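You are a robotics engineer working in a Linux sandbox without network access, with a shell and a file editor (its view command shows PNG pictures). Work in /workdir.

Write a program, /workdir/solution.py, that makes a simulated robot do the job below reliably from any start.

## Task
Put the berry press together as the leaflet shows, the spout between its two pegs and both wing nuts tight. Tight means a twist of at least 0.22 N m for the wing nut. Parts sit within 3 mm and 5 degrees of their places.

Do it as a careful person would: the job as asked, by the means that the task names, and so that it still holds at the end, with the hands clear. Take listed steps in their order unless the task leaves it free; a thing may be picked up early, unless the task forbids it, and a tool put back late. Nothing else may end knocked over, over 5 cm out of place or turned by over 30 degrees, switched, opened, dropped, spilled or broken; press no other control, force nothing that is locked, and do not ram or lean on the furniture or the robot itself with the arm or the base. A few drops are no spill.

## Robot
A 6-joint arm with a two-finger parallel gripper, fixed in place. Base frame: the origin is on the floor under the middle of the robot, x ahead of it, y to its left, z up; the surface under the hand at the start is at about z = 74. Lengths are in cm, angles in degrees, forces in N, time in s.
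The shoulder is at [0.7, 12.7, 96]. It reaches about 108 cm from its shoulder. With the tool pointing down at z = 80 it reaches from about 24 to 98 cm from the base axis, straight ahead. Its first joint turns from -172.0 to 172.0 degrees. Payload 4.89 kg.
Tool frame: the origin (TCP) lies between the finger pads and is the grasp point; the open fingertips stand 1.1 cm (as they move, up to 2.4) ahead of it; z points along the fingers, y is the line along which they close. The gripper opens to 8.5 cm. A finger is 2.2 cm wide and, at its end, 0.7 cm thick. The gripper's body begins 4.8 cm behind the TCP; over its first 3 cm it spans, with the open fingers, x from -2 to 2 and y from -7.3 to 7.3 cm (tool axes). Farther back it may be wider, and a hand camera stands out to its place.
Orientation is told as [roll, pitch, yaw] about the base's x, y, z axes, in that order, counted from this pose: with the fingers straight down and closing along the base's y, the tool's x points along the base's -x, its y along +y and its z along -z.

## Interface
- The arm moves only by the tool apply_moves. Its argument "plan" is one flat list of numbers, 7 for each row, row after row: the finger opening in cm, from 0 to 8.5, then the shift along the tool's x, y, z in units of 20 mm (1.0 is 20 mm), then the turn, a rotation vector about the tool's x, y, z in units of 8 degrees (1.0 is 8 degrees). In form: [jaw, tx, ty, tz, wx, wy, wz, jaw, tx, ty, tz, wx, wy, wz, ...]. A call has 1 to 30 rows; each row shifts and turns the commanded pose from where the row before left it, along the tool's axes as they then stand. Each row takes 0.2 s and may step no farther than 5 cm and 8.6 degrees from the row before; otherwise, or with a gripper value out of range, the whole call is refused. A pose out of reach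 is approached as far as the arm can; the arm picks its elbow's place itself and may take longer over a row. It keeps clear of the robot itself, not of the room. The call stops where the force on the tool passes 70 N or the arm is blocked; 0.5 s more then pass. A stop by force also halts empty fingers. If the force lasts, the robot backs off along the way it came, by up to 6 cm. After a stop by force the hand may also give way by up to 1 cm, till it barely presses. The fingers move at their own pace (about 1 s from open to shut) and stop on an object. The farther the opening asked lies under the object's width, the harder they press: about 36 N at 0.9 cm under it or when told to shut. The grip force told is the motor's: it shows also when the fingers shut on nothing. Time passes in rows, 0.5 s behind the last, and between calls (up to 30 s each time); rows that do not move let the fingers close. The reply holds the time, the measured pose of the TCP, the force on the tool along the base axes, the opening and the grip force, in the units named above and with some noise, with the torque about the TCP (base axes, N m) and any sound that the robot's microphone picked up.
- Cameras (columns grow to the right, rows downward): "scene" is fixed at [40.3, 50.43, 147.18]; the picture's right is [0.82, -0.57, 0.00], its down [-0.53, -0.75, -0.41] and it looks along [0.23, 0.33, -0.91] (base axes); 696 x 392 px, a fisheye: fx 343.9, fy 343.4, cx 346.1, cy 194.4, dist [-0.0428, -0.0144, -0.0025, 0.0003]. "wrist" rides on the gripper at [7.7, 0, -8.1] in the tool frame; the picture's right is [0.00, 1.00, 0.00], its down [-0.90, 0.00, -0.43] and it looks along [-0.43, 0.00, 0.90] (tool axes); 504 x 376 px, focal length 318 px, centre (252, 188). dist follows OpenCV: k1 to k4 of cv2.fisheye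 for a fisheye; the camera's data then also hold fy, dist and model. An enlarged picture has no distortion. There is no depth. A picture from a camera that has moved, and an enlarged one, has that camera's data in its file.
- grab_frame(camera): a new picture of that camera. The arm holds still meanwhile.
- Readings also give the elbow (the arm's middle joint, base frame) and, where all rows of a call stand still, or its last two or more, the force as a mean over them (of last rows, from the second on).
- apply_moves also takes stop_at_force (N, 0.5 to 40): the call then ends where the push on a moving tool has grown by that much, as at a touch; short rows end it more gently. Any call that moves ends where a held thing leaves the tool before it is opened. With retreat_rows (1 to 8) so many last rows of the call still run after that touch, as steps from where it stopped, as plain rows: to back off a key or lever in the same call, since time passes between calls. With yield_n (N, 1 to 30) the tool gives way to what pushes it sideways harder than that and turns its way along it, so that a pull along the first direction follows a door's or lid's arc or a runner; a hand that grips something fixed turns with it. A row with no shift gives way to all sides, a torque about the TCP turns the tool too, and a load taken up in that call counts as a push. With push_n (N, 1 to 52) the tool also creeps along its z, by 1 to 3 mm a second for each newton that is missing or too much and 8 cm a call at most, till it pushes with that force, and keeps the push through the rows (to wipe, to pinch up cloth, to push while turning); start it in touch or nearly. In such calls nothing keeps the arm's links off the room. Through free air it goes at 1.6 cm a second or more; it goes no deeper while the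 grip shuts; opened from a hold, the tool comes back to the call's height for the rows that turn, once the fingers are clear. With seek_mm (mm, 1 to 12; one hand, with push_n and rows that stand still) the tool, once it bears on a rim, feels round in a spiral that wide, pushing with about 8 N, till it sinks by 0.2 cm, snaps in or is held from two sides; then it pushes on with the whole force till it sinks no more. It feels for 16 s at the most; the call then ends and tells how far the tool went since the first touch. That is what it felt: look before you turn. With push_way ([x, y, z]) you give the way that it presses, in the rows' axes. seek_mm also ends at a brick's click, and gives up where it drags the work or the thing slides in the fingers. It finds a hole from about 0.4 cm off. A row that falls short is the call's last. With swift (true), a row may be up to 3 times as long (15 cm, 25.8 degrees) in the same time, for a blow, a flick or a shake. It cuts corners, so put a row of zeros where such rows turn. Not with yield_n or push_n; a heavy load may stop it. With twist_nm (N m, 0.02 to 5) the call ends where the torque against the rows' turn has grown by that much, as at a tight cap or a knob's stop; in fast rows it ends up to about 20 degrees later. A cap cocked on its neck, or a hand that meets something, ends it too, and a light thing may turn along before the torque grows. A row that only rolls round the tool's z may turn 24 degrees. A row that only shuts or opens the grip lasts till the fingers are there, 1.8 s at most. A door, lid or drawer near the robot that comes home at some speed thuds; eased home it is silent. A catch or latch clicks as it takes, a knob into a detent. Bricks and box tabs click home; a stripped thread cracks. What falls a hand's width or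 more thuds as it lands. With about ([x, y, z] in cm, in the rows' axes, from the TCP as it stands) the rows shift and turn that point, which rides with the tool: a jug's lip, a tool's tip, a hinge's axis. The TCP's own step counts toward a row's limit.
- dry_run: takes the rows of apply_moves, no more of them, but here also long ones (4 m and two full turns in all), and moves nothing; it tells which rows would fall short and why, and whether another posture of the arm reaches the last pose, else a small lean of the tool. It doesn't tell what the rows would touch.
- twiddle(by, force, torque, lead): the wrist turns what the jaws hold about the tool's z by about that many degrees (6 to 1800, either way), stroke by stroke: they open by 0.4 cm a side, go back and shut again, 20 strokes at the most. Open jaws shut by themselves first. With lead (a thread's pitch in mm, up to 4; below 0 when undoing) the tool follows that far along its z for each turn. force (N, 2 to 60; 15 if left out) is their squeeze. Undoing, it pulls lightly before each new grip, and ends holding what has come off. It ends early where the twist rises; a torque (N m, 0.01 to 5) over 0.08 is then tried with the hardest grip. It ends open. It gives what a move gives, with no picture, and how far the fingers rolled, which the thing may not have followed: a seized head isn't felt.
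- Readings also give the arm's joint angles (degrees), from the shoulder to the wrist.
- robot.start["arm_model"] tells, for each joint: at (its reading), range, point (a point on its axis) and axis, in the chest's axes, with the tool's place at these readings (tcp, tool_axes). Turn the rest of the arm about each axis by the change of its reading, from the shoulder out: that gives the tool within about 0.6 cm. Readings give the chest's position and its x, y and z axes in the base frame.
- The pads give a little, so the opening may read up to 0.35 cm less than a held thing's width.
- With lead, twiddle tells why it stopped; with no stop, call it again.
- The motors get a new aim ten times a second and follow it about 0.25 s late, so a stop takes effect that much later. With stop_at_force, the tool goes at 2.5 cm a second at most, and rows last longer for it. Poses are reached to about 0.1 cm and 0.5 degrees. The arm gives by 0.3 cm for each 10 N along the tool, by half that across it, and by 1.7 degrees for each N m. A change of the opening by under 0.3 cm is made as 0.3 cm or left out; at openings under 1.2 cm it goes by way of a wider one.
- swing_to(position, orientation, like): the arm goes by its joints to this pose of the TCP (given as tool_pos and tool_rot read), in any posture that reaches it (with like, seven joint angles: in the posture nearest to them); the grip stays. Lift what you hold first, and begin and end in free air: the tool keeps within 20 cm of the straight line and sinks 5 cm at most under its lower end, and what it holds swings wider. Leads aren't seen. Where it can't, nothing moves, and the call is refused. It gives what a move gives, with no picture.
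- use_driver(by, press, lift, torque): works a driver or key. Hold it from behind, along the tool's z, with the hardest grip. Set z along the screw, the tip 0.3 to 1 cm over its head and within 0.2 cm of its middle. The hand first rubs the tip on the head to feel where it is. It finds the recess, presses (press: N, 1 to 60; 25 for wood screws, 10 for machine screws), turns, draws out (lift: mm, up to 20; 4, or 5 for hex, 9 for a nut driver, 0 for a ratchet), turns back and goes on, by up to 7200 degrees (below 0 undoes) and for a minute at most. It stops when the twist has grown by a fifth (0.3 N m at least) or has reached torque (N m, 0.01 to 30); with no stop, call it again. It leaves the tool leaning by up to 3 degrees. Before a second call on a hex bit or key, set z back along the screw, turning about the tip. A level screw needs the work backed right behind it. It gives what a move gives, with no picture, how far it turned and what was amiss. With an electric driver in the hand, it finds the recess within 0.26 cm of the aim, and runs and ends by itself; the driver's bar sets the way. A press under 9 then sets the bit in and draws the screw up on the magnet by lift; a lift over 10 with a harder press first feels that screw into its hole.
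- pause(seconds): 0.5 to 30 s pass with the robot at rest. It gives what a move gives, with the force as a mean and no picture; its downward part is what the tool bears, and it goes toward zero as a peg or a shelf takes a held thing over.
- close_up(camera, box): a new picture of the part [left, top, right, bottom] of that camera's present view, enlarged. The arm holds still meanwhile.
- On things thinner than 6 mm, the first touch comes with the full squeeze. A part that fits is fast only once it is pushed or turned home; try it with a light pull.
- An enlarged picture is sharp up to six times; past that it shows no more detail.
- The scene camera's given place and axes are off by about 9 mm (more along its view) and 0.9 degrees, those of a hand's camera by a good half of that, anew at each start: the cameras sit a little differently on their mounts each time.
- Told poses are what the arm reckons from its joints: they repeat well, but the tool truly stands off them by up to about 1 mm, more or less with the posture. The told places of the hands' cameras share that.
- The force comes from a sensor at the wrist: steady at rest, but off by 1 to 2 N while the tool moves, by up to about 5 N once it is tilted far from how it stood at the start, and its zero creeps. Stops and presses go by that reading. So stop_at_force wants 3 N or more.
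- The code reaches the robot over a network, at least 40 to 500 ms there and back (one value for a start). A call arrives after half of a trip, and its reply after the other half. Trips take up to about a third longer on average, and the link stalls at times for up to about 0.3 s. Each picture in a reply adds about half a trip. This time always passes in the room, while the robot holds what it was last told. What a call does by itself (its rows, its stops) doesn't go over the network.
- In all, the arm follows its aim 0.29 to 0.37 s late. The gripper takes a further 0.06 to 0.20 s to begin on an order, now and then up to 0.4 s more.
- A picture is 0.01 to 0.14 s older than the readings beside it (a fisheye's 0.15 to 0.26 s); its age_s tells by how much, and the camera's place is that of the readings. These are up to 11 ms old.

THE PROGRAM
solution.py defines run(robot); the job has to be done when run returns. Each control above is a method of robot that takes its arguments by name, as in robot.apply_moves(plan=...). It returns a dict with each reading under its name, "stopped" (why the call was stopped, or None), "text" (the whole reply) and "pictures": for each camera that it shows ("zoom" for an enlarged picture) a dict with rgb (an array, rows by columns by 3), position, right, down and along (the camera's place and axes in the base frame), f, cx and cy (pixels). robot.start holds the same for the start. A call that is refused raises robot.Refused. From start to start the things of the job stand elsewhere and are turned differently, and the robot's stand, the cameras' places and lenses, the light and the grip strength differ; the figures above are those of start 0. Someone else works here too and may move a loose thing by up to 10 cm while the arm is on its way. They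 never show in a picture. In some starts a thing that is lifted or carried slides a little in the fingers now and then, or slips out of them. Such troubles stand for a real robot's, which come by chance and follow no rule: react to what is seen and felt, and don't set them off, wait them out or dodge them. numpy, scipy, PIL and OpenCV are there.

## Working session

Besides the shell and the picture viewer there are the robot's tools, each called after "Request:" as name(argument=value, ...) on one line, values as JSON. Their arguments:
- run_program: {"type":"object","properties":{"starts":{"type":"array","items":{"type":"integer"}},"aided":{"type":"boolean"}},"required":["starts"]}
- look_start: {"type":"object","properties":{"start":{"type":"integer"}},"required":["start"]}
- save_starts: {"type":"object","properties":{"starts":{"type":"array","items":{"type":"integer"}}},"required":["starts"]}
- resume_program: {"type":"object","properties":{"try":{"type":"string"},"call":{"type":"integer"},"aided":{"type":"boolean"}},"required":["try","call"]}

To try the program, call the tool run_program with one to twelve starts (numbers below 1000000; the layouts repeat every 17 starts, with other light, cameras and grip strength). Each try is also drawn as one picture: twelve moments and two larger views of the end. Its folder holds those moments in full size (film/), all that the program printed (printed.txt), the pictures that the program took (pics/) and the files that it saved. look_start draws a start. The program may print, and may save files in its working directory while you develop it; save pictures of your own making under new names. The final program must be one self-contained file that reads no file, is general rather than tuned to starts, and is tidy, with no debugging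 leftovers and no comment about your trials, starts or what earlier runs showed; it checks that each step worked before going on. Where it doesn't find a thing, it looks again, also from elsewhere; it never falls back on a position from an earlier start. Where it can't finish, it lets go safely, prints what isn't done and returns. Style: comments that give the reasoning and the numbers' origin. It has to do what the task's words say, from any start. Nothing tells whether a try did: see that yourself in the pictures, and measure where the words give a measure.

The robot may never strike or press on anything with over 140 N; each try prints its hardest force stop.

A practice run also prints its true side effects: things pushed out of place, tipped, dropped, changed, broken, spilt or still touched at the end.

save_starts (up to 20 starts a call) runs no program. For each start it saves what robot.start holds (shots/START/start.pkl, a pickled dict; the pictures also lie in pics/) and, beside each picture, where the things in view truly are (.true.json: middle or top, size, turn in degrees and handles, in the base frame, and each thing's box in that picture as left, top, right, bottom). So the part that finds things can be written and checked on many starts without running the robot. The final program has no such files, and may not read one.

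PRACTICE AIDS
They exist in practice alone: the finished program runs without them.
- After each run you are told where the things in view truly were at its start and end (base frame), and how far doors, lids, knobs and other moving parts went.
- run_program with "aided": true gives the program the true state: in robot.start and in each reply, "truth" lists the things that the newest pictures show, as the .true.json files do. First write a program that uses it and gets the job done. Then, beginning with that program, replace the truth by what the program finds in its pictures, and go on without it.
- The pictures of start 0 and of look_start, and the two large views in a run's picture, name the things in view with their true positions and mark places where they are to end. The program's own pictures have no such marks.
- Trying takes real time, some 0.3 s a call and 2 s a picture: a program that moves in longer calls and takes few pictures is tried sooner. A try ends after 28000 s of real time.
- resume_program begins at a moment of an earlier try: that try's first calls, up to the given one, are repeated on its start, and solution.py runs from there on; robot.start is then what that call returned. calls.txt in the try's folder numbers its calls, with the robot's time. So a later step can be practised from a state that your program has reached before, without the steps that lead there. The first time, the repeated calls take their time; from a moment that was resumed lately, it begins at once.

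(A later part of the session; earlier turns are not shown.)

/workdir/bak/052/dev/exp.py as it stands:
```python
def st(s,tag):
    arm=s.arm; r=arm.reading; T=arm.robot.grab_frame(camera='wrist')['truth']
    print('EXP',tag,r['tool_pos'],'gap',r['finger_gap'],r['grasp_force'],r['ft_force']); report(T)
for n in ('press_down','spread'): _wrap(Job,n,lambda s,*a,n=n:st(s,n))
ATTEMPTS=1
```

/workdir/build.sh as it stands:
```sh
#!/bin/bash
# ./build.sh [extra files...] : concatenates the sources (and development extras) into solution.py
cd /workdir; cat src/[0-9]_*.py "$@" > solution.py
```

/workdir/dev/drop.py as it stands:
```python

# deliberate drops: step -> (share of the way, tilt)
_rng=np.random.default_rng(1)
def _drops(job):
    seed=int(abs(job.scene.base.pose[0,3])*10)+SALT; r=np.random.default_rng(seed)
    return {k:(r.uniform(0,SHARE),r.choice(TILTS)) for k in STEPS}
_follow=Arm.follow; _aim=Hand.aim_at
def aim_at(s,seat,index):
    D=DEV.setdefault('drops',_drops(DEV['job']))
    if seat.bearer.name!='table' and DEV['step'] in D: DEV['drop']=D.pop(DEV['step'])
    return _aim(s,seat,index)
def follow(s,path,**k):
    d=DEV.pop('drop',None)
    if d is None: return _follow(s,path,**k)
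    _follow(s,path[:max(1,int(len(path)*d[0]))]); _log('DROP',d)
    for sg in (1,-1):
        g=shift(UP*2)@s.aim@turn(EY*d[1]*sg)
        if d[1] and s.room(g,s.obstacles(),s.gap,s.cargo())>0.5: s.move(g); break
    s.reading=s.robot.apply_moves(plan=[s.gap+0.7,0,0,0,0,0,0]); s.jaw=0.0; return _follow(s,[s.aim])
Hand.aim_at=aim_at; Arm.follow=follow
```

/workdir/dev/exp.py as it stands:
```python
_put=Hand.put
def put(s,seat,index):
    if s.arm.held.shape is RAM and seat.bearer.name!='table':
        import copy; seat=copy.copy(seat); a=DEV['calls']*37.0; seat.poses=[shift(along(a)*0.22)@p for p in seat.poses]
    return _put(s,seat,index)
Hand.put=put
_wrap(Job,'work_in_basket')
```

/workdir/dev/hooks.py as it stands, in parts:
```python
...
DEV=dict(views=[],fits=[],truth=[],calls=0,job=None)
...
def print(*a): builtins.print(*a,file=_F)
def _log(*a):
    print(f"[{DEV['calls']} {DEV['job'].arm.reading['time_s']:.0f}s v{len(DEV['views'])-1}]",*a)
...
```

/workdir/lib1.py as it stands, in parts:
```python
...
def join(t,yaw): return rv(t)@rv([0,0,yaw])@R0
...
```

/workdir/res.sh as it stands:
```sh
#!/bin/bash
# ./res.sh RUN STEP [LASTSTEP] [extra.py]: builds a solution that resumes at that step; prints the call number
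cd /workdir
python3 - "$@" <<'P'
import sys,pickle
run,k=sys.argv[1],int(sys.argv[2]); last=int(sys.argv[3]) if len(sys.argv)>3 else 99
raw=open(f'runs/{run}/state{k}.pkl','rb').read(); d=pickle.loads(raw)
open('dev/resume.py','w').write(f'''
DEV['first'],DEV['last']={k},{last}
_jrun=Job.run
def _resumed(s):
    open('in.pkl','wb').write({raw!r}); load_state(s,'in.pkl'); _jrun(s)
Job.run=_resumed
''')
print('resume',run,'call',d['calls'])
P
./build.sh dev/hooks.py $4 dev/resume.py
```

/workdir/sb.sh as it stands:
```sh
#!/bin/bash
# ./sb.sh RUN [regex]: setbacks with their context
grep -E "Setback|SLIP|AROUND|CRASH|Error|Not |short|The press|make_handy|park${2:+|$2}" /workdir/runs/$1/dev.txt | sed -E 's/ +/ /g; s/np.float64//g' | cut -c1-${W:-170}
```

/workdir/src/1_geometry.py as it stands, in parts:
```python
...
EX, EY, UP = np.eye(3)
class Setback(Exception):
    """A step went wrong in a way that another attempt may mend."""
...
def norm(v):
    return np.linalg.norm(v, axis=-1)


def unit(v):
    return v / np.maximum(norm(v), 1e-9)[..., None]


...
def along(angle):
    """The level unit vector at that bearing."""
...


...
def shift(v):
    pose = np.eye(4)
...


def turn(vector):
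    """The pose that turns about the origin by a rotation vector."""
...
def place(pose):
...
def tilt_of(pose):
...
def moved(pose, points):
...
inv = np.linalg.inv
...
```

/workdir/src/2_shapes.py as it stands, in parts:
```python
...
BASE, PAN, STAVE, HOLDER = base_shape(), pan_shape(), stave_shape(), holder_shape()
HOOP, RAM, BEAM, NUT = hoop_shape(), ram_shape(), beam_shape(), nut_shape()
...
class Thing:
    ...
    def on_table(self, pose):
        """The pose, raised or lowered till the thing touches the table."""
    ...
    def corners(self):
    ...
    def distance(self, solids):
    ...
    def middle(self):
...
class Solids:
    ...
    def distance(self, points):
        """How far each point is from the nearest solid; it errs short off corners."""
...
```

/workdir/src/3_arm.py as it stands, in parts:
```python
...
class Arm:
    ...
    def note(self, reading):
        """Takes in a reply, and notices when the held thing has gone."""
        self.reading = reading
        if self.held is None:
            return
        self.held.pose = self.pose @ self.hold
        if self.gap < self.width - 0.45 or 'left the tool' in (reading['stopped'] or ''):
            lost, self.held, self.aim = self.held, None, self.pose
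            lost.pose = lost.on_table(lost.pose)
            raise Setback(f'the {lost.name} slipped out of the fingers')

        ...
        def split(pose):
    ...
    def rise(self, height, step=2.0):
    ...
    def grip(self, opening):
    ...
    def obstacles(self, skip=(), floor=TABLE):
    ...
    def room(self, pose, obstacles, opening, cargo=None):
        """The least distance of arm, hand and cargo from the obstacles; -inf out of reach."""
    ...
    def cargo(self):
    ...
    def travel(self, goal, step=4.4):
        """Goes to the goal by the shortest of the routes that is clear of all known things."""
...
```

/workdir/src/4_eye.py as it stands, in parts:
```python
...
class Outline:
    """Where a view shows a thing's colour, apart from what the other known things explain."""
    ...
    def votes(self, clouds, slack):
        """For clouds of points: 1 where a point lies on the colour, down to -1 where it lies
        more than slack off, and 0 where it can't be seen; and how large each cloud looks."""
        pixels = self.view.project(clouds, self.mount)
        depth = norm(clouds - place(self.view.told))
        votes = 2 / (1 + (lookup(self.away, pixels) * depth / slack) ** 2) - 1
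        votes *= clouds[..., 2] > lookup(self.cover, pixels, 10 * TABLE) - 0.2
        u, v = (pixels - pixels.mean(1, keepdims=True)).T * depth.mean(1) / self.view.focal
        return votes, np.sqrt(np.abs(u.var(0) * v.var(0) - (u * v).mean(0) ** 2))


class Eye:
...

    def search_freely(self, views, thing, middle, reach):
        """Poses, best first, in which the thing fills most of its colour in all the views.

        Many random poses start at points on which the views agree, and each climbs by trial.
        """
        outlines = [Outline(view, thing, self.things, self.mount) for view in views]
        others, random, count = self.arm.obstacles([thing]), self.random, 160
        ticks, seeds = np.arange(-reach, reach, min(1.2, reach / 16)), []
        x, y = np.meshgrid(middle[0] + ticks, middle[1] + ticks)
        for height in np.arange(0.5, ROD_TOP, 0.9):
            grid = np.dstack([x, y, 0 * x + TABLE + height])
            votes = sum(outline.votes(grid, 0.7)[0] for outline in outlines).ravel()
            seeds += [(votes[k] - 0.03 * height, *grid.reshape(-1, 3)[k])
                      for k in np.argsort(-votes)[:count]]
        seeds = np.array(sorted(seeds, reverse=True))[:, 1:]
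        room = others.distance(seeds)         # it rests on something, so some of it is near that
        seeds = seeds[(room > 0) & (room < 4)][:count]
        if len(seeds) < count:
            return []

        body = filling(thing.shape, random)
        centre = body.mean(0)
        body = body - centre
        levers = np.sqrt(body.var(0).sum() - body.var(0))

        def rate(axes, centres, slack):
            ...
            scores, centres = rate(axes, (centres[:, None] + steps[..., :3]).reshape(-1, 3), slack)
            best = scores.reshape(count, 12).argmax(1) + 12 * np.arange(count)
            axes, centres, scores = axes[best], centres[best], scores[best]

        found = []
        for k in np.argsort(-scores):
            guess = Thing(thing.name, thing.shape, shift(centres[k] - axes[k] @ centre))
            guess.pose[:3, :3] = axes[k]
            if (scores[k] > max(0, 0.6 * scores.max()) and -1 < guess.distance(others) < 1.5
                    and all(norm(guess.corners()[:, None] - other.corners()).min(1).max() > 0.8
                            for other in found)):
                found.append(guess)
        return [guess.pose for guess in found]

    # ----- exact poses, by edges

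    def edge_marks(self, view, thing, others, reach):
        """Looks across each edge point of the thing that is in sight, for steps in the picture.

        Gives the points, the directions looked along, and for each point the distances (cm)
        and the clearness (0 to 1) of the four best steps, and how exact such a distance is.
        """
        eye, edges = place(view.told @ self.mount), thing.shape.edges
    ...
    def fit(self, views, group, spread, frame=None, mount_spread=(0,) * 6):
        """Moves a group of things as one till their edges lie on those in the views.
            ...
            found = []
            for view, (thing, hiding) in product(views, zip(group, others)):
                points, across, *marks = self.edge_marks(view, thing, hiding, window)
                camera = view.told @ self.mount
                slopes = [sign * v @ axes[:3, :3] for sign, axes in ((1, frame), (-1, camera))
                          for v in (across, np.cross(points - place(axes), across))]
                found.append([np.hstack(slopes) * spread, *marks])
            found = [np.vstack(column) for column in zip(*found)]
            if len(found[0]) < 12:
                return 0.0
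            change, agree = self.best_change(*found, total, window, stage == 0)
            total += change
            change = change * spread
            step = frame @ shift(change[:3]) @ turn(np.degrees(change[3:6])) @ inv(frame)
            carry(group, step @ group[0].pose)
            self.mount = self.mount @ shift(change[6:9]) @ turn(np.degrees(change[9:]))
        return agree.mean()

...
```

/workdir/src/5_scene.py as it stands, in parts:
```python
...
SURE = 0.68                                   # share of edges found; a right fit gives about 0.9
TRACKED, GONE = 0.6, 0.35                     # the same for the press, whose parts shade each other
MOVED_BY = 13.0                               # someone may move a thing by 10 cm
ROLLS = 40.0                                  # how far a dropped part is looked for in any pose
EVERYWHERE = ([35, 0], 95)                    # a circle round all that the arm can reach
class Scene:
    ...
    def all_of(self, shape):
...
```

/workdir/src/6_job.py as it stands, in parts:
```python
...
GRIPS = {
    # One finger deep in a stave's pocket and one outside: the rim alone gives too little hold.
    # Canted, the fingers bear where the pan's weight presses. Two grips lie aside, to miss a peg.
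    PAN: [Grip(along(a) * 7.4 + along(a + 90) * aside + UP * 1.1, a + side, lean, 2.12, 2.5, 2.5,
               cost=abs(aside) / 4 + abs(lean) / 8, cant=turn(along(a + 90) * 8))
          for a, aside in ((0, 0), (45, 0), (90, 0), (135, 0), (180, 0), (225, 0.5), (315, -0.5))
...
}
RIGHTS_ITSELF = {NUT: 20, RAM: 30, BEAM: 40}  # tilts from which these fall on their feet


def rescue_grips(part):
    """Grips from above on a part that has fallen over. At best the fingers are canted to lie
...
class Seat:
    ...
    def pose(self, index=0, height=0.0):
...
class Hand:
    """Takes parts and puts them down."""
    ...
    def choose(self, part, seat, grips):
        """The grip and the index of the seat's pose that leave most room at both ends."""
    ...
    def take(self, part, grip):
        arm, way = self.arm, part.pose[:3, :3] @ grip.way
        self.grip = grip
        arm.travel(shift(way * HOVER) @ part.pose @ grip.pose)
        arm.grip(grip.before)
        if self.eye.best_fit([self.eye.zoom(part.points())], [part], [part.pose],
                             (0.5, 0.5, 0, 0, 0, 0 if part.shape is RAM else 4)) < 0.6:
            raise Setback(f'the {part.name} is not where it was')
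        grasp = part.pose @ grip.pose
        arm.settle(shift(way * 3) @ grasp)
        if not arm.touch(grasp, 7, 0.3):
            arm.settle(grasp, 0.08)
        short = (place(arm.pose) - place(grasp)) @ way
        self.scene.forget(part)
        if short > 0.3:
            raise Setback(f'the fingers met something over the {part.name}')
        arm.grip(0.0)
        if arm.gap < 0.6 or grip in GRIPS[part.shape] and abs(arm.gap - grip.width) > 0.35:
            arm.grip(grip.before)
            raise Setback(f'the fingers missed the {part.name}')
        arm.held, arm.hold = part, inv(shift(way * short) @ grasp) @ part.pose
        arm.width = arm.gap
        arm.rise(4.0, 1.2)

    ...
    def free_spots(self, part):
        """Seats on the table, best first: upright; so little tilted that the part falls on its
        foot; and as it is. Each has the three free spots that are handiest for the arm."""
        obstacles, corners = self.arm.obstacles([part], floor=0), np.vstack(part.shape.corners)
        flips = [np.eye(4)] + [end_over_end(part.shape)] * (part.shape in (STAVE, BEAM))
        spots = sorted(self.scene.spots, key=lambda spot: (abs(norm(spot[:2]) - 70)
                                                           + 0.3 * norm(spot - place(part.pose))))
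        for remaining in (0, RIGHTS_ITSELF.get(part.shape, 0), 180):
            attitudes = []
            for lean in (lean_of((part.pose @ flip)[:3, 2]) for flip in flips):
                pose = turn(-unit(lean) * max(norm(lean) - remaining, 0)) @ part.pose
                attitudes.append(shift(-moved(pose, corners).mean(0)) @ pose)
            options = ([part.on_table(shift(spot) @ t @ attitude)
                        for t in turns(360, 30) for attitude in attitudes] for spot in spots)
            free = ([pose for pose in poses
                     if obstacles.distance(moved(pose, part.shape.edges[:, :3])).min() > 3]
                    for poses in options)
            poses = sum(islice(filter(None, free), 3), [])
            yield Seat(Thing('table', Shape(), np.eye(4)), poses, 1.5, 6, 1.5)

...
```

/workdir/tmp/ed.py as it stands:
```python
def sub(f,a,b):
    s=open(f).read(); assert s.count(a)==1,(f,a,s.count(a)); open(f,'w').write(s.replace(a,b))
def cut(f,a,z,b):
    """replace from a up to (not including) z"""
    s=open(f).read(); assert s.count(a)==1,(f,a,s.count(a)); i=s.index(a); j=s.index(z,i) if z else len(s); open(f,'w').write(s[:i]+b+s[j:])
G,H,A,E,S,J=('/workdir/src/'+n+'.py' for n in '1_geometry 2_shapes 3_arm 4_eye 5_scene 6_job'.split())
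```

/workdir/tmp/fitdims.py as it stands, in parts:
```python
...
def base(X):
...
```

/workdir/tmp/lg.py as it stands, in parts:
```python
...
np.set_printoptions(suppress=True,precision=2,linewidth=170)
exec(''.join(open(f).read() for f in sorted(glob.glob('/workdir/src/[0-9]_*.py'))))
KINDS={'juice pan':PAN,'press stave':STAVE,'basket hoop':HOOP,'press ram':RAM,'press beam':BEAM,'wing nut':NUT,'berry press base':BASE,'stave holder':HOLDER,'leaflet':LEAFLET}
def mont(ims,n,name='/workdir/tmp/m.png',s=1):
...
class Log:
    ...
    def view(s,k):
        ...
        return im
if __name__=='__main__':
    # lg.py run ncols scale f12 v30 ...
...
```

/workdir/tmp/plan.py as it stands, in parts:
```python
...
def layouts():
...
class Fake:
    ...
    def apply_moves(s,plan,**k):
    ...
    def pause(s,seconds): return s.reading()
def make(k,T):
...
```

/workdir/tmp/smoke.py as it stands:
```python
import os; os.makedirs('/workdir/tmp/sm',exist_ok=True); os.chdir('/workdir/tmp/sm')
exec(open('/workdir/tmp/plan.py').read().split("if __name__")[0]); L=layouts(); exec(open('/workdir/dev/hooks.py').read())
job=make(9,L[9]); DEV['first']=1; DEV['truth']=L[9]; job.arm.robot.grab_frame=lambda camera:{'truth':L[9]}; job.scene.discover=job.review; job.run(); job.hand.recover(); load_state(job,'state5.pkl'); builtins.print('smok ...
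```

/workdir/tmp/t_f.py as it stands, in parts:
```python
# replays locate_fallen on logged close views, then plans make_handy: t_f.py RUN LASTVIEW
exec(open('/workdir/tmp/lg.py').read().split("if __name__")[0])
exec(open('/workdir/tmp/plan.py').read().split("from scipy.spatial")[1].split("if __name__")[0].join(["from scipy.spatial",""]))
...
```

View /workdir/tmp/m.png

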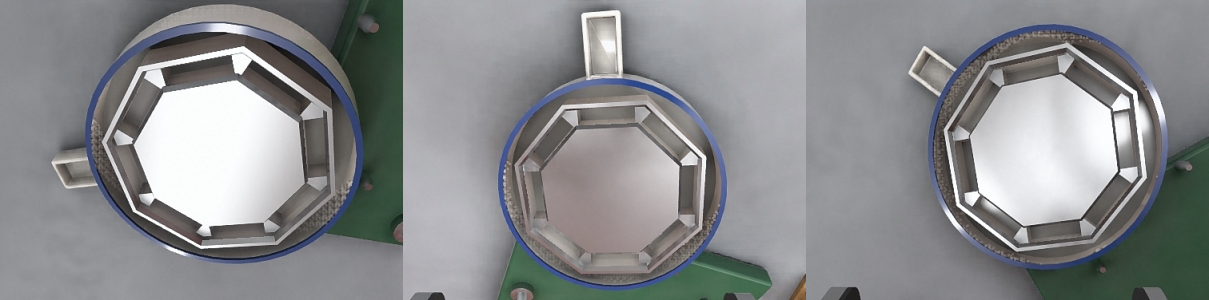

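```bash
cd /workdir && cat tmp/lg.py | head -30; cat > tmp/t_g.py <<'E'
exec(open('/workdir/tmp/lg.py').read().split("if __name__")[0].replace("for f in sorted","for f in sorted"))
import inspect
src=open('/workdir/src/4_eye.py').read()
import textwrap
a=src.index("    def search_freely"); b=src.index("    # ----- exact poses")
code=textwrap.dedent(src[a:b]).replace("    if len(seeds) < count:","    print('seeds',len(seeds),seeds[:160:30])\n    if len(seeds) < count:").replace("        if (scores[k] >","        if k in np.argsort(-scores)[:8]: print(round(scores[k],1),centres[k],round(tilt_of(guess.pose)),round(guess.distance(others),1))\n        if (scores[k] >")
exec(code); Eye.search_freely=search_freely
for arg in sys.argv[1:]:
    run,v=arg.split(':'); v=int(v); L=Log(run); ks=[i for i,f in enumerate(L.d['fits']) if f['views'][-1]==v]; f,V,G=L.fit(ks[0],False); th=G[0]
    size=norm(np.ptp(th.corners(),axis=0))
    print(len(L.eye.search_freely(V,th,th.middle(),size/2+2)))
E
python3 tmp/t_g.py 072_start31:39 072_start31:57
```

```text
import sys,time,glob,pickle,cv2,numpy as np
np.set_printoptions(suppress=True,precision=2,linewidth=170)
exec(''.join(open(f).read() for f in sorted(glob.glob('/workdir/src/[0-9]_*.py'))))
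KINDS={'juice pan':PAN,'press stave':STAVE,'basket hoop':HOOP,'press ram':RAM,'press beam':BEAM,'wing nut':NUT,'berry press base':BASE,'stave holder':HOLDER,'leaflet':LEAFLET}
def mont(ims,n,name='/workdir/tmp/m.png',s=1):
    ims=[cv2.resize(i,(int(504*s),int(376*s)),interpolation=cv2.INTER_AREA if s<1 else cv2.INTER_CUBIC) for i in ims]
    while len(ims)%n: ims.append(ims[0]*0)
    cv2.imwrite(name,np.vstack([np.hstack(ims[k:k+n]) for k in range(0,len(ims),n)])[:,:,::-1])
class Log:
    def __init__(s,run):
        s.d=pickle.load(open(glob.glob(f'/workdir/runs/{run}/log.pkl')[0],'rb')); r=type('R',(),{})(); r.start=s.d['start']; s.arm=Arm(r,[]); s.eye=Eye(s.arm)
    def view(s,k):
        e=s.d['views'][k]; v=View(dict(e['pic'],rgb=cv2.imdecode(e['pic']['rgb'],1)),e['tool'],e['gap']); v.truth=e['truth']; return v
    def fit(s,k,after=True):
        f=s.d['fits'][k]; s.eye.things[:]=[Thing(n,KINDS[kd],p) for n,kd,p in f['things']]; s.eye.mount=f['mount']; G=[s.eye.things[i] for i in f['group']]
        if after:
            for g,p in zip(G,f['result']): g.pose=p
        return f,[s.view(i) for i in f['views']],G
    def draw(s,v,ths,sc=1):
        eye=s.eye; im=cv2.resize(np.uint8(v.image),None,fx=sc,fy=sc,interpolation=cv2.INTER_CUBIC)
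        for th in ths:
            oth=[q for o in eye.things if o is not th for q in o.planes()]
            P,A,O,C,X=eye.edge_marks(v,th,oth,.12); g=(C*np.exp(-.5*(O/X/1.5)**2)).max(1) if len(P) else []
            for p,q in zip(v.project(P,eye.mount),g): cv2.circle(im,tuple(int(((t+.5)*sc-.5)*16) for t in p),20,(0,255,255) if q>.5 else (255,0,0),-1,cv2.LINE_AA,4)
        return im
if __name__=='__main__':
    # lg.py run ncols scale f12 v30 ...
    L=Log(sys.argv[1]); I=[]; sc=float(sys.argv[3])
    for a in sys.argv[4:]:
        if a[0]=='v': I.append(np.uint8(L.view(int(a[1:])).image))
seeds 160 [[67.4  13.13 77.2 ]
 [68.33 26.18 80.8 ]
 [69.26 24.31 81.7 ]
 [59.01 14.06 76.3 ]
 [70.19 25.24 79.  ]
 [62.73 28.04 79.9 ]]
8506.3 [53.13 33.91 95.87] 151 5.1
8366.2 [53.57 33.94 96.78] 27 3.5
7857.6 [51.54 33.31 94.57] 133 6.8
6721.5 [44.92 24.53 97.2 ] 141 9.2
6685.6 [54.27 34.57 98.93] 138 6.3
6184.9 [44.71 23.76 98.27] 144 10.2
5769.1 [45.21 27.92 96.85] 162 8.7
4840.3 [50.13 33.16 94.82] 31 2.6
0
seeds 160 [[58.56 14.19 77.2 ]
 [67.88 13.26 77.2 ]
 [72.54 19.78 77.2 ]
 [67.88 26.31 80.8 ]
 [71.61 19.78 78.1 ]
 [71.61 17.92 77.2 ]]
6913.9 [51.08 34.06 95.39] 122 5.7
6646.7 [52.93 35.17 98.34] 126 5.2
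6615.4 [49.53 33.63 95.83] 17 5.6
6169.9 [53.12 34.47 96.59] 35 3.7
5602.7 [45.78 26.72 95.32] 156 6.8
5503.1 [45.87 27.38 95.39] 157 6.9
5020.7 [46.05 25.31 96.25] 34 9.3
4788.2 [ 64.86   2.26 102.89] 49 18.5
0
```

```bash
cd /workdir/tmp && python3 - <<'E'
from ed import *
sub(E,'''        depth = norm(clouds - place(self.view.told))
''','''        sight = moved(inv(self.view.told), clouds)
        depth = norm(sight)
''')
sub(E,'''        u, v = (pixels - pixels.mean(1, keepdims=True)).T * depth.mean(1) / self.view.focal
''','''        u, v, _ = (unit(sight) - unit(sight).mean(1, keepdims=True)).T * depth.mean(1)
''')
sub(E,'''            if len(found[0]) < 12:
                return 0.0
''','''            if len(found[0]) < 12:
                return UNSEEN
''')
sub(S,'''TRACKED, GONE = 0.6, 0.35                     # the same for the press, whose parts shade each other
''','''TRACKED, GONE = 0.6, 0.35                     # the same for the press, whose parts shade each other
UNSEEN = 0.36                                 # what is out of sight is neither found nor gone
''')
E
cd ..; python3 tmp/t_f.py 072_start31:39 072_start31:57 072_start31:84; grep -h "fallen?" runs/06[7-9]_start*/dev.txt runs/070*/dev.txt | wc -l; for d in runs/06[7-9]_start* runs/070*; do grep "fallen?" $d/dev.txt | sed -E "s/.* v([0-9]+)\] +fallen. (True|False).*/${d#runs/}:\1:\2/" | tr '\n' ' '; done
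```

```text
072_start31:39 support 0.69 13 072_start31:39 support 0.83 24 True [63.57 19.06 77.28] 13 ([63.1, 18.9, 77.5], 12) 24s
072_start31:57 support 0.66 13 072_start31:57 support 0.84 24 True [63.56 19.09 77.23] 12 ([63.1, 18.9, 77.5], 12) 25s
072_start31:84 support 0.85 13 072_start31:84 support 0.85 24 True [73.89 37.22 78.93] 8 ([73.1, 37.0, 79.3], 7) 23s
116
067_start11:29:True 067_start11:57:True 067_start11:68:True 067_start11:79:True 067_start11:90:True 067_start11:101:True 067_start11:112:True 067_start11:123:True 067_start3:29:True 067_start3:60:False 067_start3:81:False 067_start3:92:True 067_start5:32:False 067_start5:50:True 067_start5:78:True 067_start5:89:True 067_start5:100:True 067_start5:111:True 067_start5:122:True 067_start5:133:True 067_start5:144:True 067_start7:32:False 067_start7:53:False 067_start7:59:True 067_start7:69:True 067_start7:97:True 067_start7:109:True 067_start7:146:False 067_start7:167:False 067_start7:181:False 068_start11:29:False 068_start11:32:False 068_start11:35:False 068_start11:50:False 068_start11:53:False 068_start11:56:False 068_start11:65:False 068_start11:68:False 068_start11:71:False 068_start11:86:False 068_start11:89:False 068_start11:98:False 068_start11:101:False 068_start11:104:False 068_start11:119:False 068_start11:122:False 068_start11:125:False 068_start11:134:True 068_start11:143:False 068_start11:146:False 068_start11:149:False 068_start11:164:False 068_start11:167:True 068_start11:195:True 068_start11:205:True 068_start11:233:True 068_start11:244:True 068_start11:255:True 068_start11:266:True 068_start11:277:True 068_start11:288:True 068_start11:299:True 068_start3:29:True 068_start3:57:True 068_start3:89:True 068_start5:29:True 068_start5:57:True 068_start5:68:True 068_start5:79:True 068_start5:90:True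 068_start5:101:True 068_start5:112:True 068_start5:123:True 068_start7:29:True 068_start7:57:True 068_start7:73:True 068_start7:107:True 068_start7:116:False 068_start7:119:False 068_start7:122:True 068_start7:138:True 068_start7:162:True 068_start7:180:True 068_start7:202:False 068_start7:229:False 068_start7:256:False 068_start7:287:False 068_start7:316:False 068_start7:343:False 068_start7:374:False 069_start12:12:False 069_start12:15:True 069_start12:24:True 069_start12:33:True 069_start12:42:False 069_start12:45:True 069_start12:54:False 069_start12:57:True 069_start12:66:False 069_start12:69:True 069_start12:78:True 070_start1:12:True 070_start1:21:True 070_start1:30:True 070_start1:39:True 070_start1:48:False 070_start1:51:False 070_start1:54:False 070_start1:69:False 070_start1:72:True 070_start1:81:False 070_start1:84:False 070_start1:87:False 070_start1:102:False 070_start1:105:True 070_start1:114:True 
```

```bash
cd /workdir && sed -i 's/turn(EY\*d\[1\]\*sg)/turn((EX if s.held.shape is BEAM or s.held.shape is NUT and DEV["step"]==13 else EY)*d[1]*sg)/' dev/drop.py && (cat dev/drop.py; echo "STEPS,SHARE,TILTS,SALT=(11,12,13,14),0.25,(-55,-62),0") > dev/exp.py && ./build.sh dev/hooks.py && python3 tmp/smoke.py | tail -1; ./res.sh 059_start12 11 14 dev/exp.py
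```

```text
smoke ok 4490
resume 059_start12 call 388
```

Request:
resume_program(try="059_start12", call=388, aided=true)

```text
start 12: the program ran to its end; ended at 2196 s after 800 calls; force stops 0; side effects: none; picture: runs/073_start12/film.png
truly, at the start (base frame, cm): juice pan middle [78.9, -38.5, 75.4], turned -93.0 degrees; press stave middle [57.8, 23.0, 80.3], turned -30.0 degrees; press stave middle [55.3, 18.6, 80.3], turned -30.0 degrees; press stave middle [52.9, 14.3, 80.3], turned -30.0 degrees; press stave middle [50.4, 10.0, 80.3], turned -30.0 degrees; press stave middle [63.7, 19.6, 80.3], turned -30.0 degrees; press stave middle [61.2, 15.3, 80.3], turned -30.0 degrees; press stave middle [58.8, 10.9, 80.3], turned -30.0 degrees; press stave middle [56.3, 6.6, 80.3], turned -30.0 degrees; basket hoop middle [81.4, 14.3, 75.1], turned 21.0 degrees; press ram middle [81.7, 33.2, 80.0], turned -5.0 degrees; press beam middle [67.7, -51.4, 75.1], turned -2.0 degrees; stave holder middle [57.0, 14.8, 75.4], turned -120.0 degrees; berry press base middle [64.5, -13.5, 84.8], turned -90.0 degrees
truly, at the end (base frame, cm): press ram middle [109.8, 33.8, 76.9], turned -154.0 degrees; press beam middle [67.7, -51.4, 75.1], turned -2.0 degrees; feeder gable middle [72.0, 84.8, 77.5], turned -90.0 degrees
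```

```bash
cd /workdir; W=200 ./sb.sh 073_start12 "fallen\?|DROP|  grip" | head -30
```

```text
[405 757s v3] grip (3.2, 0, 0) cost 0.0 at [81.8 33.3 88.8]
[407 760s v3] DROP (0.16300678855740158, np.int64(-62))
[410 766s v3] SLIP ram [91.3 33.1 78.3] tool [81.8, 33.15, 102.05]
Setback: the ram slipped out of the fingers.
[412 766s v3] AROUND [('ram', 109.8, 33.8, 76.9, -154.0, 111)]
[452 841s v16] fallen? False [91.3 33.1 78.3] err(-23.82,-0.65,4.24 w-0.0 t61.8/111)
[456 851s v16] DRY would fall short: row 10, 11, 12, 13, 14, 15, 16, 17, 18, 19, 20 (row 10: the arm would meet the robot's body; short by 1.5 cm and 2.0 degrees; another posture of the arm reaches th
[457 851s v16] DRY would fall short: row 10, 11, 12, 13, 14, 15, 16, 17, 18, 19, 20 (row 10: the arm would meet the robot's body; short by 1.5 cm and 2.0 degrees; another posture of the arm reaches th
[503 930s v31] fallen? False [91. 61.2 78.9] err(-20.24,33.26,1.99 w0.0 t90.4/111)
[512 948s v34] fallen? False [69.8 56.7 77.8] err(-39.14,27.57,4.66 w-0.0 t51.6/111)
[521 966s v37] fallen? False [70.3 56.1 77.8] err(-39.34,26.94,4.69 w0.0 t50.6/111)
Setback: the ram is not to be found.
[523 966s v37] AROUND [('ram', 109.8, 33.8, 76.9, -154.0, 111)]
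[562 1043s v50] fallen? False [93.7 48.9 78.8] err(-19.82,19.61,3.17 w0.0 t77.7/111)
[566 1052s v50] DRY would fall short: row 10, 11, 12, 13, 14, 15, 16, 17, 18, 19, 20 (row 10: the arm would meet the robot's body; short by 1.4 cm and 2.0 degrees; another posture of the arm reaches t
[567 1052s v50] DRY would fall short: row 10, 11, 12, 13, 14, 15, 16, 17, 18, 19, 20 (row 10: the arm would meet the robot's body; short by 1.4 cm and 2.0 degrees; another posture of the arm reaches t
[613 1131s v65] fallen? False [88. 60.3 78.9] err(-23.34,32.26,1.97 w-0.0 t90.2/111)
[622 1149s v68] fallen? False [70.7 55.4 77.7] err(-39.62,26.15,4.75 w-0.0 t49.2/111)
[631 1167s v71] fallen? False [70.2 59.6 80. ] err(-43.20,21.58,0.82 w-0.0 t111.9/111)
Setback: the ram is not to be found.
[633 1167s v71] AROUND [('ram', 109.8, 33.8, 76.9, -154.0, 111)]
[672 1244s v84] fallen? False [91.3 33.1 78.3] err(-23.82,-0.65,4.24 w-0.0 t61.8/111)
[676 1254s v84] DRY would fall short: row 10, 11, 12, 13, 14, 15, 16, 17, 18, 19, 20 (row 10: the arm would meet the robot's body; short by 1.3 cm and 2.0 degrees; another posture of the arm reaches t
[677 1254s v84] DRY would fall short: row 10, 11, 12, 13, 14, 15, 16, 17, 18, 19, 20 (row 10: the arm would meet the robot's body; short by 1.3 cm and 2.0 degrees; another posture of the arm reaches t
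[723 1334s v99] fallen? False [88.7 60.4 79.2] err(-22.67,32.37,2.29 w0.0 t90.3/111)
[732 1351s v102] fallen? False [85.8 52. 79.2] err(-28.09,22.42,1.26 w-0.0 t99.5/111)
[741 1369s v105] fallen? False [64.6 58.8 78.9] err(-42.90,30.17,4.09 w0.0 t69.6/111)
Setback: the ram is not to be found.
[743 1369s v105] AROUND [('ram', 109.8, 33.8, 76.9, -154.0, 111)]
[776 1433s v116] fallen? False [104.3 33.7 79.5] err(0.15,-0.12,0.60 w0.0 t109.4/111)
```

```bash
cd /workdir && cat > dev/lay.py <<'E'

# tips the held part over, low down, on a free spot (STEPS, SALT)
_aim2=Hand.aim_at
def aim_at(s,seat,index):
    done=DEV.setdefault('laid',set()); arm=s.arm; part=arm.held
    if seat.bearer.name!='table' and DEV['step'] in STEPS and DEV['step'] not in done:
        done.add(DEV['step']); r=np.random.default_rng(int(abs(s.scene.base.pose[0,3])*10)+SALT+DEV['step']); obs=arm.obstacles(floor=0)
        for _ in range(400):
            spot=s.scene.spots[r.integers(len(s.scene.spots))]
            if obs.distance(spot[None]+UP)[0]<9 or norm(spot[:2])>92: continue
            axis=EX if part.shape is BEAM else along(r.uniform(0,360))
            P=shift(UP*(1 if part.shape is RAM else 5))@part.on_table(shift(spot)@turn(UP*r.uniform(0,360))@turn(axis*r.choice([-1,1])*(72 if part.shape is RAM else 58))); g=P@inv(arm.hold)
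            if arm.room(g,arm.obstacles(),arm.gap+1,arm.cargo())<0.3: continue
            try: arm.travel(g,3.0)
            except NoWay: continue
            _log('DROP',np.round(spot,1)); arm.reading=arm.robot.apply_moves(plan=[arm.gap+1,0,0,0,0,0,0]*5); arm.jaw=arm.gap; arm.held=None; part.pose=part.on_table(P); arm.rise(8); raise Setback('laid down')
    return _aim2(s,seat,index)
Hand.aim_at=aim_at
E
sed -i 's/ \/workdir\/runs\/\$1\/dev.txt |/ \/workdir\/runs\/$1\/dev.txt | grep -v DRY |/' sb.sh
(cat dev/lay.py; echo "STEPS,SALT=(11,12,13,14),0; ATTEMPTS=4") > dev/exp.py; ./res.sh 059_start12 11 14 dev/exp.py
```

```text
resume 059_start12 call 388
```

Request:
resume_program(try="059_start12", call=388, aided=true)

```text
start 12: the program ran to its end; ended at 2020 s after 666 calls; force stops 0; side effects: none; picture: runs/074_start12/film.png
truly, at the start (base frame, cm): juice pan middle [78.9, -38.5, 75.4], turned -93.0 degrees; press stave middle [57.8, 23.0, 80.3], turned -30.0 degrees; press stave middle [55.3, 18.6, 80.3], turned -30.0 degrees; press stave middle [52.9, 14.3, 80.3], turned -30.0 degrees; press stave middle [50.4, 10.0, 80.3], turned -30.0 degrees; press stave middle [63.7, 19.6, 80.3], turned -30.0 degrees; press stave middle [61.2, 15.3, 80.3], turned -30.0 degrees; press stave middle [58.8, 10.9, 80.3], turned -30.0 degrees; press stave middle [56.3, 6.6, 80.3], turned -30.0 degrees; basket hoop middle [81.4, 14.3, 75.1], turned 21.0 degrees; press ram middle [81.7, 33.2, 80.0], turned -5.0 degrees; press beam middle [67.7, -51.4, 75.1], turned -2.0 degrees; stave holder middle [57.0, 14.8, 75.4], turned -120.0 degrees; berry press base middle [64.5, -13.5, 84.8], turned -90.0 degrees
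truly, at the end (base frame, cm): juice pan middle [62.7, -13.5, 78.0], turned -90.0 degrees; press stave middle [58.8, -13.5, 82.5], turned 91.0 degrees; press stave middle [60.4, -9.5, 82.5], turned -134.0 degrees; press stave middle [68.5, -17.6, 82.5], turned -134.0 degrees; press stave middle [64.5, -7.8, 82.5], turned -178.0 degrees; press stave middle [60.5, -17.6, 82.5], turned 136.0 degrees; press stave middle [68.6, -9.5, 82.5], turned 136.0 degrees; press stave middle [70.2, -13.5, 82.5], turned -89.0 degrees; press stave middle [64.5, -19.2, 82.5], turned -179.0 degrees; basket hoop middle [64.5, -13.5, 87.2], turned -44.0 degrees; press ram middle [64.5, -13.5, 84.8], turned 156.0 degrees; press beam middle [64.5, -13.6, 91.9], turned -90.0 degrees; wing nut middle [64.5, -3.1, 94.2], turned -13.0 degrees; wing nut middle [64.5, -23.9, 94.2], turned -132.0 degrees; berry press base middle [64.5, -13.5, 84.8], turned -90.0 degrees; stave holder middle [57.0, 14.8, 75.4], turned -120.0 degrees
```

```bash
cd /workdir; W=150 ./sb.sh 074_start12 "fallen\?|DROP|  grip" | head -50
```

```text
[406 758s v3] grip (3.2, 0, 0) cost 0.0 at [81.7 33.2 88.8]
[409 772s v3] DROP [ 80.6 -39.9 74. ]
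Setback: laid down.
[413 777s v3] AROUND [('ram', 68.6, -43.8, 77.3, 156.0, 107)]
[442 831s v12] fallen? True [ 74.3 -44.1 79.2] err(0.02,-0.03,0.17 w-0.0 t107.1/107)
[442 831s v12] make_handy ram
[454 856s v13] grip (3.2, 0, 30) cost -2.2 at [ 66.1 -43.8 82. ]
[486 915s v21] fallen? True [ 66.8 -37.6 74. ] err(-0.04,-0.01,0.01 w-0.0 t0.1/0)
[498 940s v22] grip (3.2, 3, 0) cost 0.0 at [ 66.8 -37.6 88.7]
[537 1011s v30] grip (3.6, 0, 0) cost 0.0 at [ 71.7 -51.5 80.6]
[540 1021s v30] DROP [ 66.5 -37.9 74. ]
Setback: laid down.
[544 1026s v30] AROUND [('beam', 67.7, -37.4, 76.4, 114.0, 6)]
[572 1076s v39] fallen? True [ 67.7 -37.3 75.3] err(0.02,-0.06,-0.01 w0.4 t6.0/6)
[583 1099s v40] grip (3.6, 18, 0) cost 0.0 at [ 66.1 -34. 82.4]
[618 1166s v48] grip (2.16, 18, 0) cost 0.0 at [ 68.6 -62.4 80.8]
[621 1175s v48] DROP [ 56.2 -58.3 74. ]
Setback: laid down.
[625 1180s v48] AROUND [('nut', 57.1, -57.0, 75.2, 40.0, 0)]
[654 1234s v57] fallen? True [ 57.2 -57. 74. ] err(0.05,0.03,0.03 w-0.4 t0.3/0)
[666 1261s v58] grip (2.16, 0, 0) cost 0.0 at [ 57.1 -57. 80.8]
[796 1511s v69] grip (2.16, 20, 0) cost 0.4 at [ 43.8 -54.4 80.8]
[799 1520s v69] DROP [ 66.5 -37.9 74. ]
Setback: laid down.
[803 1524s v69] AROUND [('nut', 64.1, -38.2, 75.0, 3.0, 90)]
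[832 1580s v78] fallen? True [ 64.1 -36.9 75.1] err(0.03,0.03,0.04 w1.0 t91.8/90)
[832 1580s v78] make_handy wing nut
Setback: the arm stopped short (stopped in row 1: the held thing left the tool; the commanded pose is now the measured one).
[846 1610s v79] AROUND [('nut', 64.6, -37.8, 81.0, 23.0, 90)]
[875 1666s v88] fallen? False [ 59.2 -15.9 81.5] err(-5.21,8.61,-13.77 w39.9 t149.0/0)
[884 1686s v91] fallen? False [ 64. -37. 75.1] err(-0.39,-14.30,-19.16 w-44.6 t91.8/0)
[932 1771s v106] fallen? True [61.3 3.2 74. ] err(0.04,0.00,0.03 w-0.3 t0.4/0)
[943 1798s v107] grip (2.16, 20, 15) cost 0.9 at [61.1 3.4 81. ]
The press is together and both wing nuts are tight.
```

```bash
cd /workdir && awk '/make_handy wing/,/AROUND/' runs/074_start12/dev.txt | cut -c1-200; cat > tmp/t_n.py <<'E'
exec(open('/workdir/tmp/lg.py').read().split("if __name__")[0])
exec(open('/workdir/tmp/plan.py').read().split("from scipy.spatial")[1].split("if __name__")[0].join(["from scipy.spatial",""]))
L=Log('074_start12'); ks=[i for i,f in enumerate(L.d['fits']) if f['views'][-1]==79]; f,V,G=L.fit(ks[0],False); th=G[0]
job=make(12,layouts()[12]); sc=job.scene; sc.things[:]=L.eye.things; sc.base,sc.holder=sc.all_of(BASE)+sc.all_of(HOLDER); sc.press=[sc.base]
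print(th.pose)
grips=GRIPS[th.shape]+rescue_grips(th)
for n,spots in enumerate(job.hand.free_spots(th)):
    c=job.hand.choose(th,spots,grips); print('   level',n,len(spots.poses),len(grips),c and (round(c.score,1),c.grip.kind,round(c.grip.before,1),c.grip in GRIPS[NUT]))
    if c: print(th.pose@c.grip.pose)
mont([np.uint8(L.view(k).image) for k in (76,78,79)],3,s=.6)
E
python3 tmp/t_n.py
```

```text
[832 1580s v78] make_handy wing nut
[832 1580s v78] take wing nut
[836 1596s v79]   fit119 wing nut 0.83 by [-0.01 -0.02 -0.  ] [ 0.   0.  -0.6] err(0.01,0.00,0.04 w0.4 t91.8/90)
[842 1604s v79]    > stopped in row 1: the held thing left the tool [64.1, -39.4, 76.61] [-0.2, 0.3, -0.6] -0.03 3.08
Setback: the arm stopped short (stopped in row 1: the held thing left the tool; the commanded pose is now the measured one).
[842 1606s v79] recover
[846 1610s v79] AROUND [('nut', 64.6, -37.8, 81.0, 23.0, 90)]
[[  0.95   0.32   0.06  64.06]
 [  0.07  -0.01  -1.   -36.95]
 [ -0.32   0.95  -0.03  75.08]
 [  0.     0.     0.     1.  ]]
   level 0 36 128 (np.float64(4.4), (4.8, 9, 30), 6.6, False)
[[  0.06  -1.    -0.03  64.21]
 [ -0.86  -0.07   0.5  -39.38]
 [ -0.5    0.    -0.87  76.5 ]
 [  0.     0.     0.     1.  ]]
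   level 1 36 128 (np.float64(5.1), (4.8, 9, 0), 6.6, False)
[[  0.07  -1.     0.    64.18]
 [ -1.    -0.07   0.   -38.95]
 [ -0.     0.    -1.    76.24]
 [  0.     0.     0.     1.  ]]
   level 2 36 128 (np.float64(6.4), (1.8, 0, 0), np.float64(3.7), False)
[[ -1.    -0.06   0.    64.11]
 [ -0.06   1.     0.   -37.85]
 [ -0.    -0.    -1.    76.51]
 [  0.     0.     0.     1.  ]]
```

View /workdir/tmp/m.png

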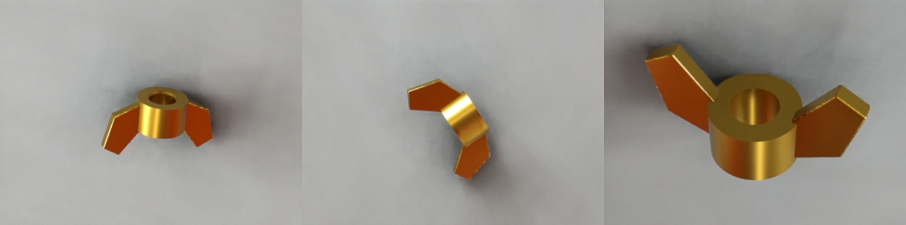

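```bash
cd /workdir/tmp && python3 - <<'E'
from ed import *
sub(A,'''            lost, self.held, self.aim = self.held, None, self.pose
            lost.pose''','''            self.reading = self.robot.pause(seconds=1.0)     # the time the fingers need to shut
            self.aim, self.width = self.pose, self.gap
            if self.gap > 0.25:
                raise Setback(f'the {self.held.name} turned in the fingers')
            lost, self.held = self.held, None
            lost.pose''')
sub(A,'''notices when the held thing has gone."""''','''notices when the held thing has turned or gone."""''')
sub(J,'''        arm.grip(0.0)
        if arm.gap < 0.6 or''','''        try:
            arm.grip(0.0)
        except Setback:                       # a part that turns between the fingers ends the call
            arm.grip(0.0)
        if arm.gap < 0.6 or''')
sub(J,'''RIGHTS_ITSELF = {NUT: 20, RAM: 30, BEAM: 40}  # tilts from which these fall on their feet
''','''# Tilts at which these may be let go: their middles are then still over their feet. A nut is
# always left tilted, since the fingers have to stand upright to catch its lower wing.
RIGHTS_ITSELF = {NUT: [20], RAM: [0, 30], BEAM: [0, 40]}
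''')
sub(J,"for remaining in (0, RIGHTS_ITSELF.get(part.shape, 0), 180):","for remaining in RIGHTS_ITSELF.get(part.shape, [0]) + [180]:")
E
cd ..; sed -i 's/(72 if part.shape is RAM else 58)/(72 if part.shape is not NUT else 66)/; s/(1 if part.shape is RAM else 5)/(1 if part.shape is RAM else r.uniform(.3,4))/' dev/lay.py; ./build.sh dev/hooks.py && python3 tmp/smoke.py | tail -1; (cat dev/lay.py; echo "STEPS,SALT=(12,13,14),0; ATTEMPTS=4") > dev/exp.py; ./res.sh 059_start8 12 14 dev/exp.py
```

```text
smoke ok 4490
resume 059_start8 call 417
```

Request:
resume_program(try="059_start8", call=417, aided=true)

```text
start 8: the program ran to its end; ended at 1635 s after 529 calls; force stops 0; side effects: none; picture: runs/075_start8/film.png
truly, at the start (base frame, cm): juice pan middle [82.7, 24.1, 75.4], turned -46.0 degrees; press stave middle [36.8, 57.0, 80.3], turned 36.0 degrees; press stave middle [39.8, 52.9, 80.3], turned 36.0 degrees; press stave middle [42.7, 48.9, 80.3], turned 36.0 degrees; press stave middle [45.6, 44.8, 80.3], turned 36.0 degrees; press stave middle [42.4, 60.9, 80.3], turned 36.0 degrees; press stave middle [45.3, 56.9, 80.3], turned 36.0 degrees; press stave middle [48.2, 52.8, 80.3], turned 36.0 degrees; press stave middle [51.1, 48.8, 80.3], turned 36.0 degrees; basket hoop middle [58.0, 67.7, 75.1], turned -101.0 degrees; press ram middle [27.7, 69.9, 80.0], turned -103.0 degrees; press beam middle [94.6, 14.8, 75.1], turned 42.0 degrees; wing nut middle [75.8, -10.8, 75.2], turned 96.0 degrees; wing nut middle [103.0, 13.6, 75.2], turned -78.0 degrees; berry press base middle [65.8, 39.6, 84.8], turned -45.0 degrees
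truly, at the end (base frame, cm): juice pan middle [64.5, 38.4, 78.0], turned -45.0 degrees; press stave middle [61.8, 35.6, 82.5], turned 134.0 degrees; press stave middle [60.1, 39.6, 82.5], turned 90.0 degrees; press stave middle [71.5, 39.7, 82.5], turned -90.0 degrees; press stave middle [61.7, 43.7, 82.5], turned -135.0 degrees; press stave middle [65.8, 33.9, 82.5], turned -1.0 degrees; press stave middle [65.9, 45.3, 82.5], turned 180.0 degrees; press stave middle [69.8, 43.6, 82.5], turned -45.0 degrees; press stave middle [69.8, 35.6, 82.5], turned 44.0 degrees; basket hoop middle [65.7, 39.6, 87.2], turned -180.0 degrees; press ram middle [65.7, 39.5, 84.8], turned -149.0 degrees; press beam middle [65.8, 39.5, 91.9], turned 135.0 degrees; wing nut middle [58.4, 47.0, 94.2], turned 68.0 degrees; wing nut middle [73.1, 32.3, 94.2], turned 23.0 degrees; berry press base middle [65.8, 39.6, 84.8], turned -45.0 degrees; stave holder middle [44.0, 52.9, 75.4], turned -54.0 degrees
```

```bash
cd /workdir; W=150 ./sb.sh 075_start8 "fallen\?|DROP|  grip" | head -40
```

```text
[433 711s v3] grip (3.6, 0, 0) cost 0.0 at [91.6 12.1 80.7]
[437 727s v3] DROP [79.9 7.2 74. ]
Setback: laid down.
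[441 731s v3] AROUND [('beam', 79.8, 9.9, 75.1, -163.0, 0)]
[470 782s v12] fallen? True [79.8 9.8 74.1] err(0.00,-0.11,0.05 w0.3 t0.8/0)
[481 804s v13] grip (3.6, 0, -15) cost 0.5 at [76.2 8.7 81. ]
[516 860s v21] grip (4.9, 27, 30) cost 2.0 at [102.5 13.5 81.3]
[519 868s v21] DROP [79.9 7.2 74. ]
Setback: laid down.
[523 872s v21] AROUND [('nut', 79.8, 6.3, 75.2, 145.0, 0)]
[551 918s v30] fallen? True [79.9 6.3 74. ] err(0.06,-0.03,0.03 w-0.2 t0.3/0)
[560 937s v31] grip (2.16, 18, 0) cost 0.0 at [79.9 6.3 80.8]
[690 1175s v42] grip (2.16, 0, 0) cost 0.0 at [ 75.8 -10.8 80.7]
[692 1180s v42] DROP [79.9 7.2 74. ]
Setback: laid down.
[696 1185s v42] AROUND [('nut', 85.5, 8.3, 75.0, 125.0, 90)]
[724 1231s v51] fallen? True [84.5 7.6 75. ] err(0.03,-0.01,0.07 w1.0 t88.8/90)
[724 1231s v51] make_handy wing nut
Setback: the fingers missed the wing nut.
[743 1267s v52] AROUND [('nut', 83.2, 8.5, 75.0, 135.0, 90)]
[771 1315s v61] fallen? True [82.3 7.6 75.1] err(-0.04,-0.08,0.04 w0.7 t91.8/90)
[771 1315s v61] make_handy wing nut
[783 1344s v62] grip (4.8, -13, 0) cost -1.5 at [83.6 9. 80.2]
[815 1394s v70] fallen? True [70.8 14. 74. ] err(0.03,-0.02,0.04 w0.3 t0.8/0)
[826 1417s v71] grip (2.16, 18, 0) cost 0.0 at [70.8 14. 80.8]
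The press is together and both wing nuts are tight.
```

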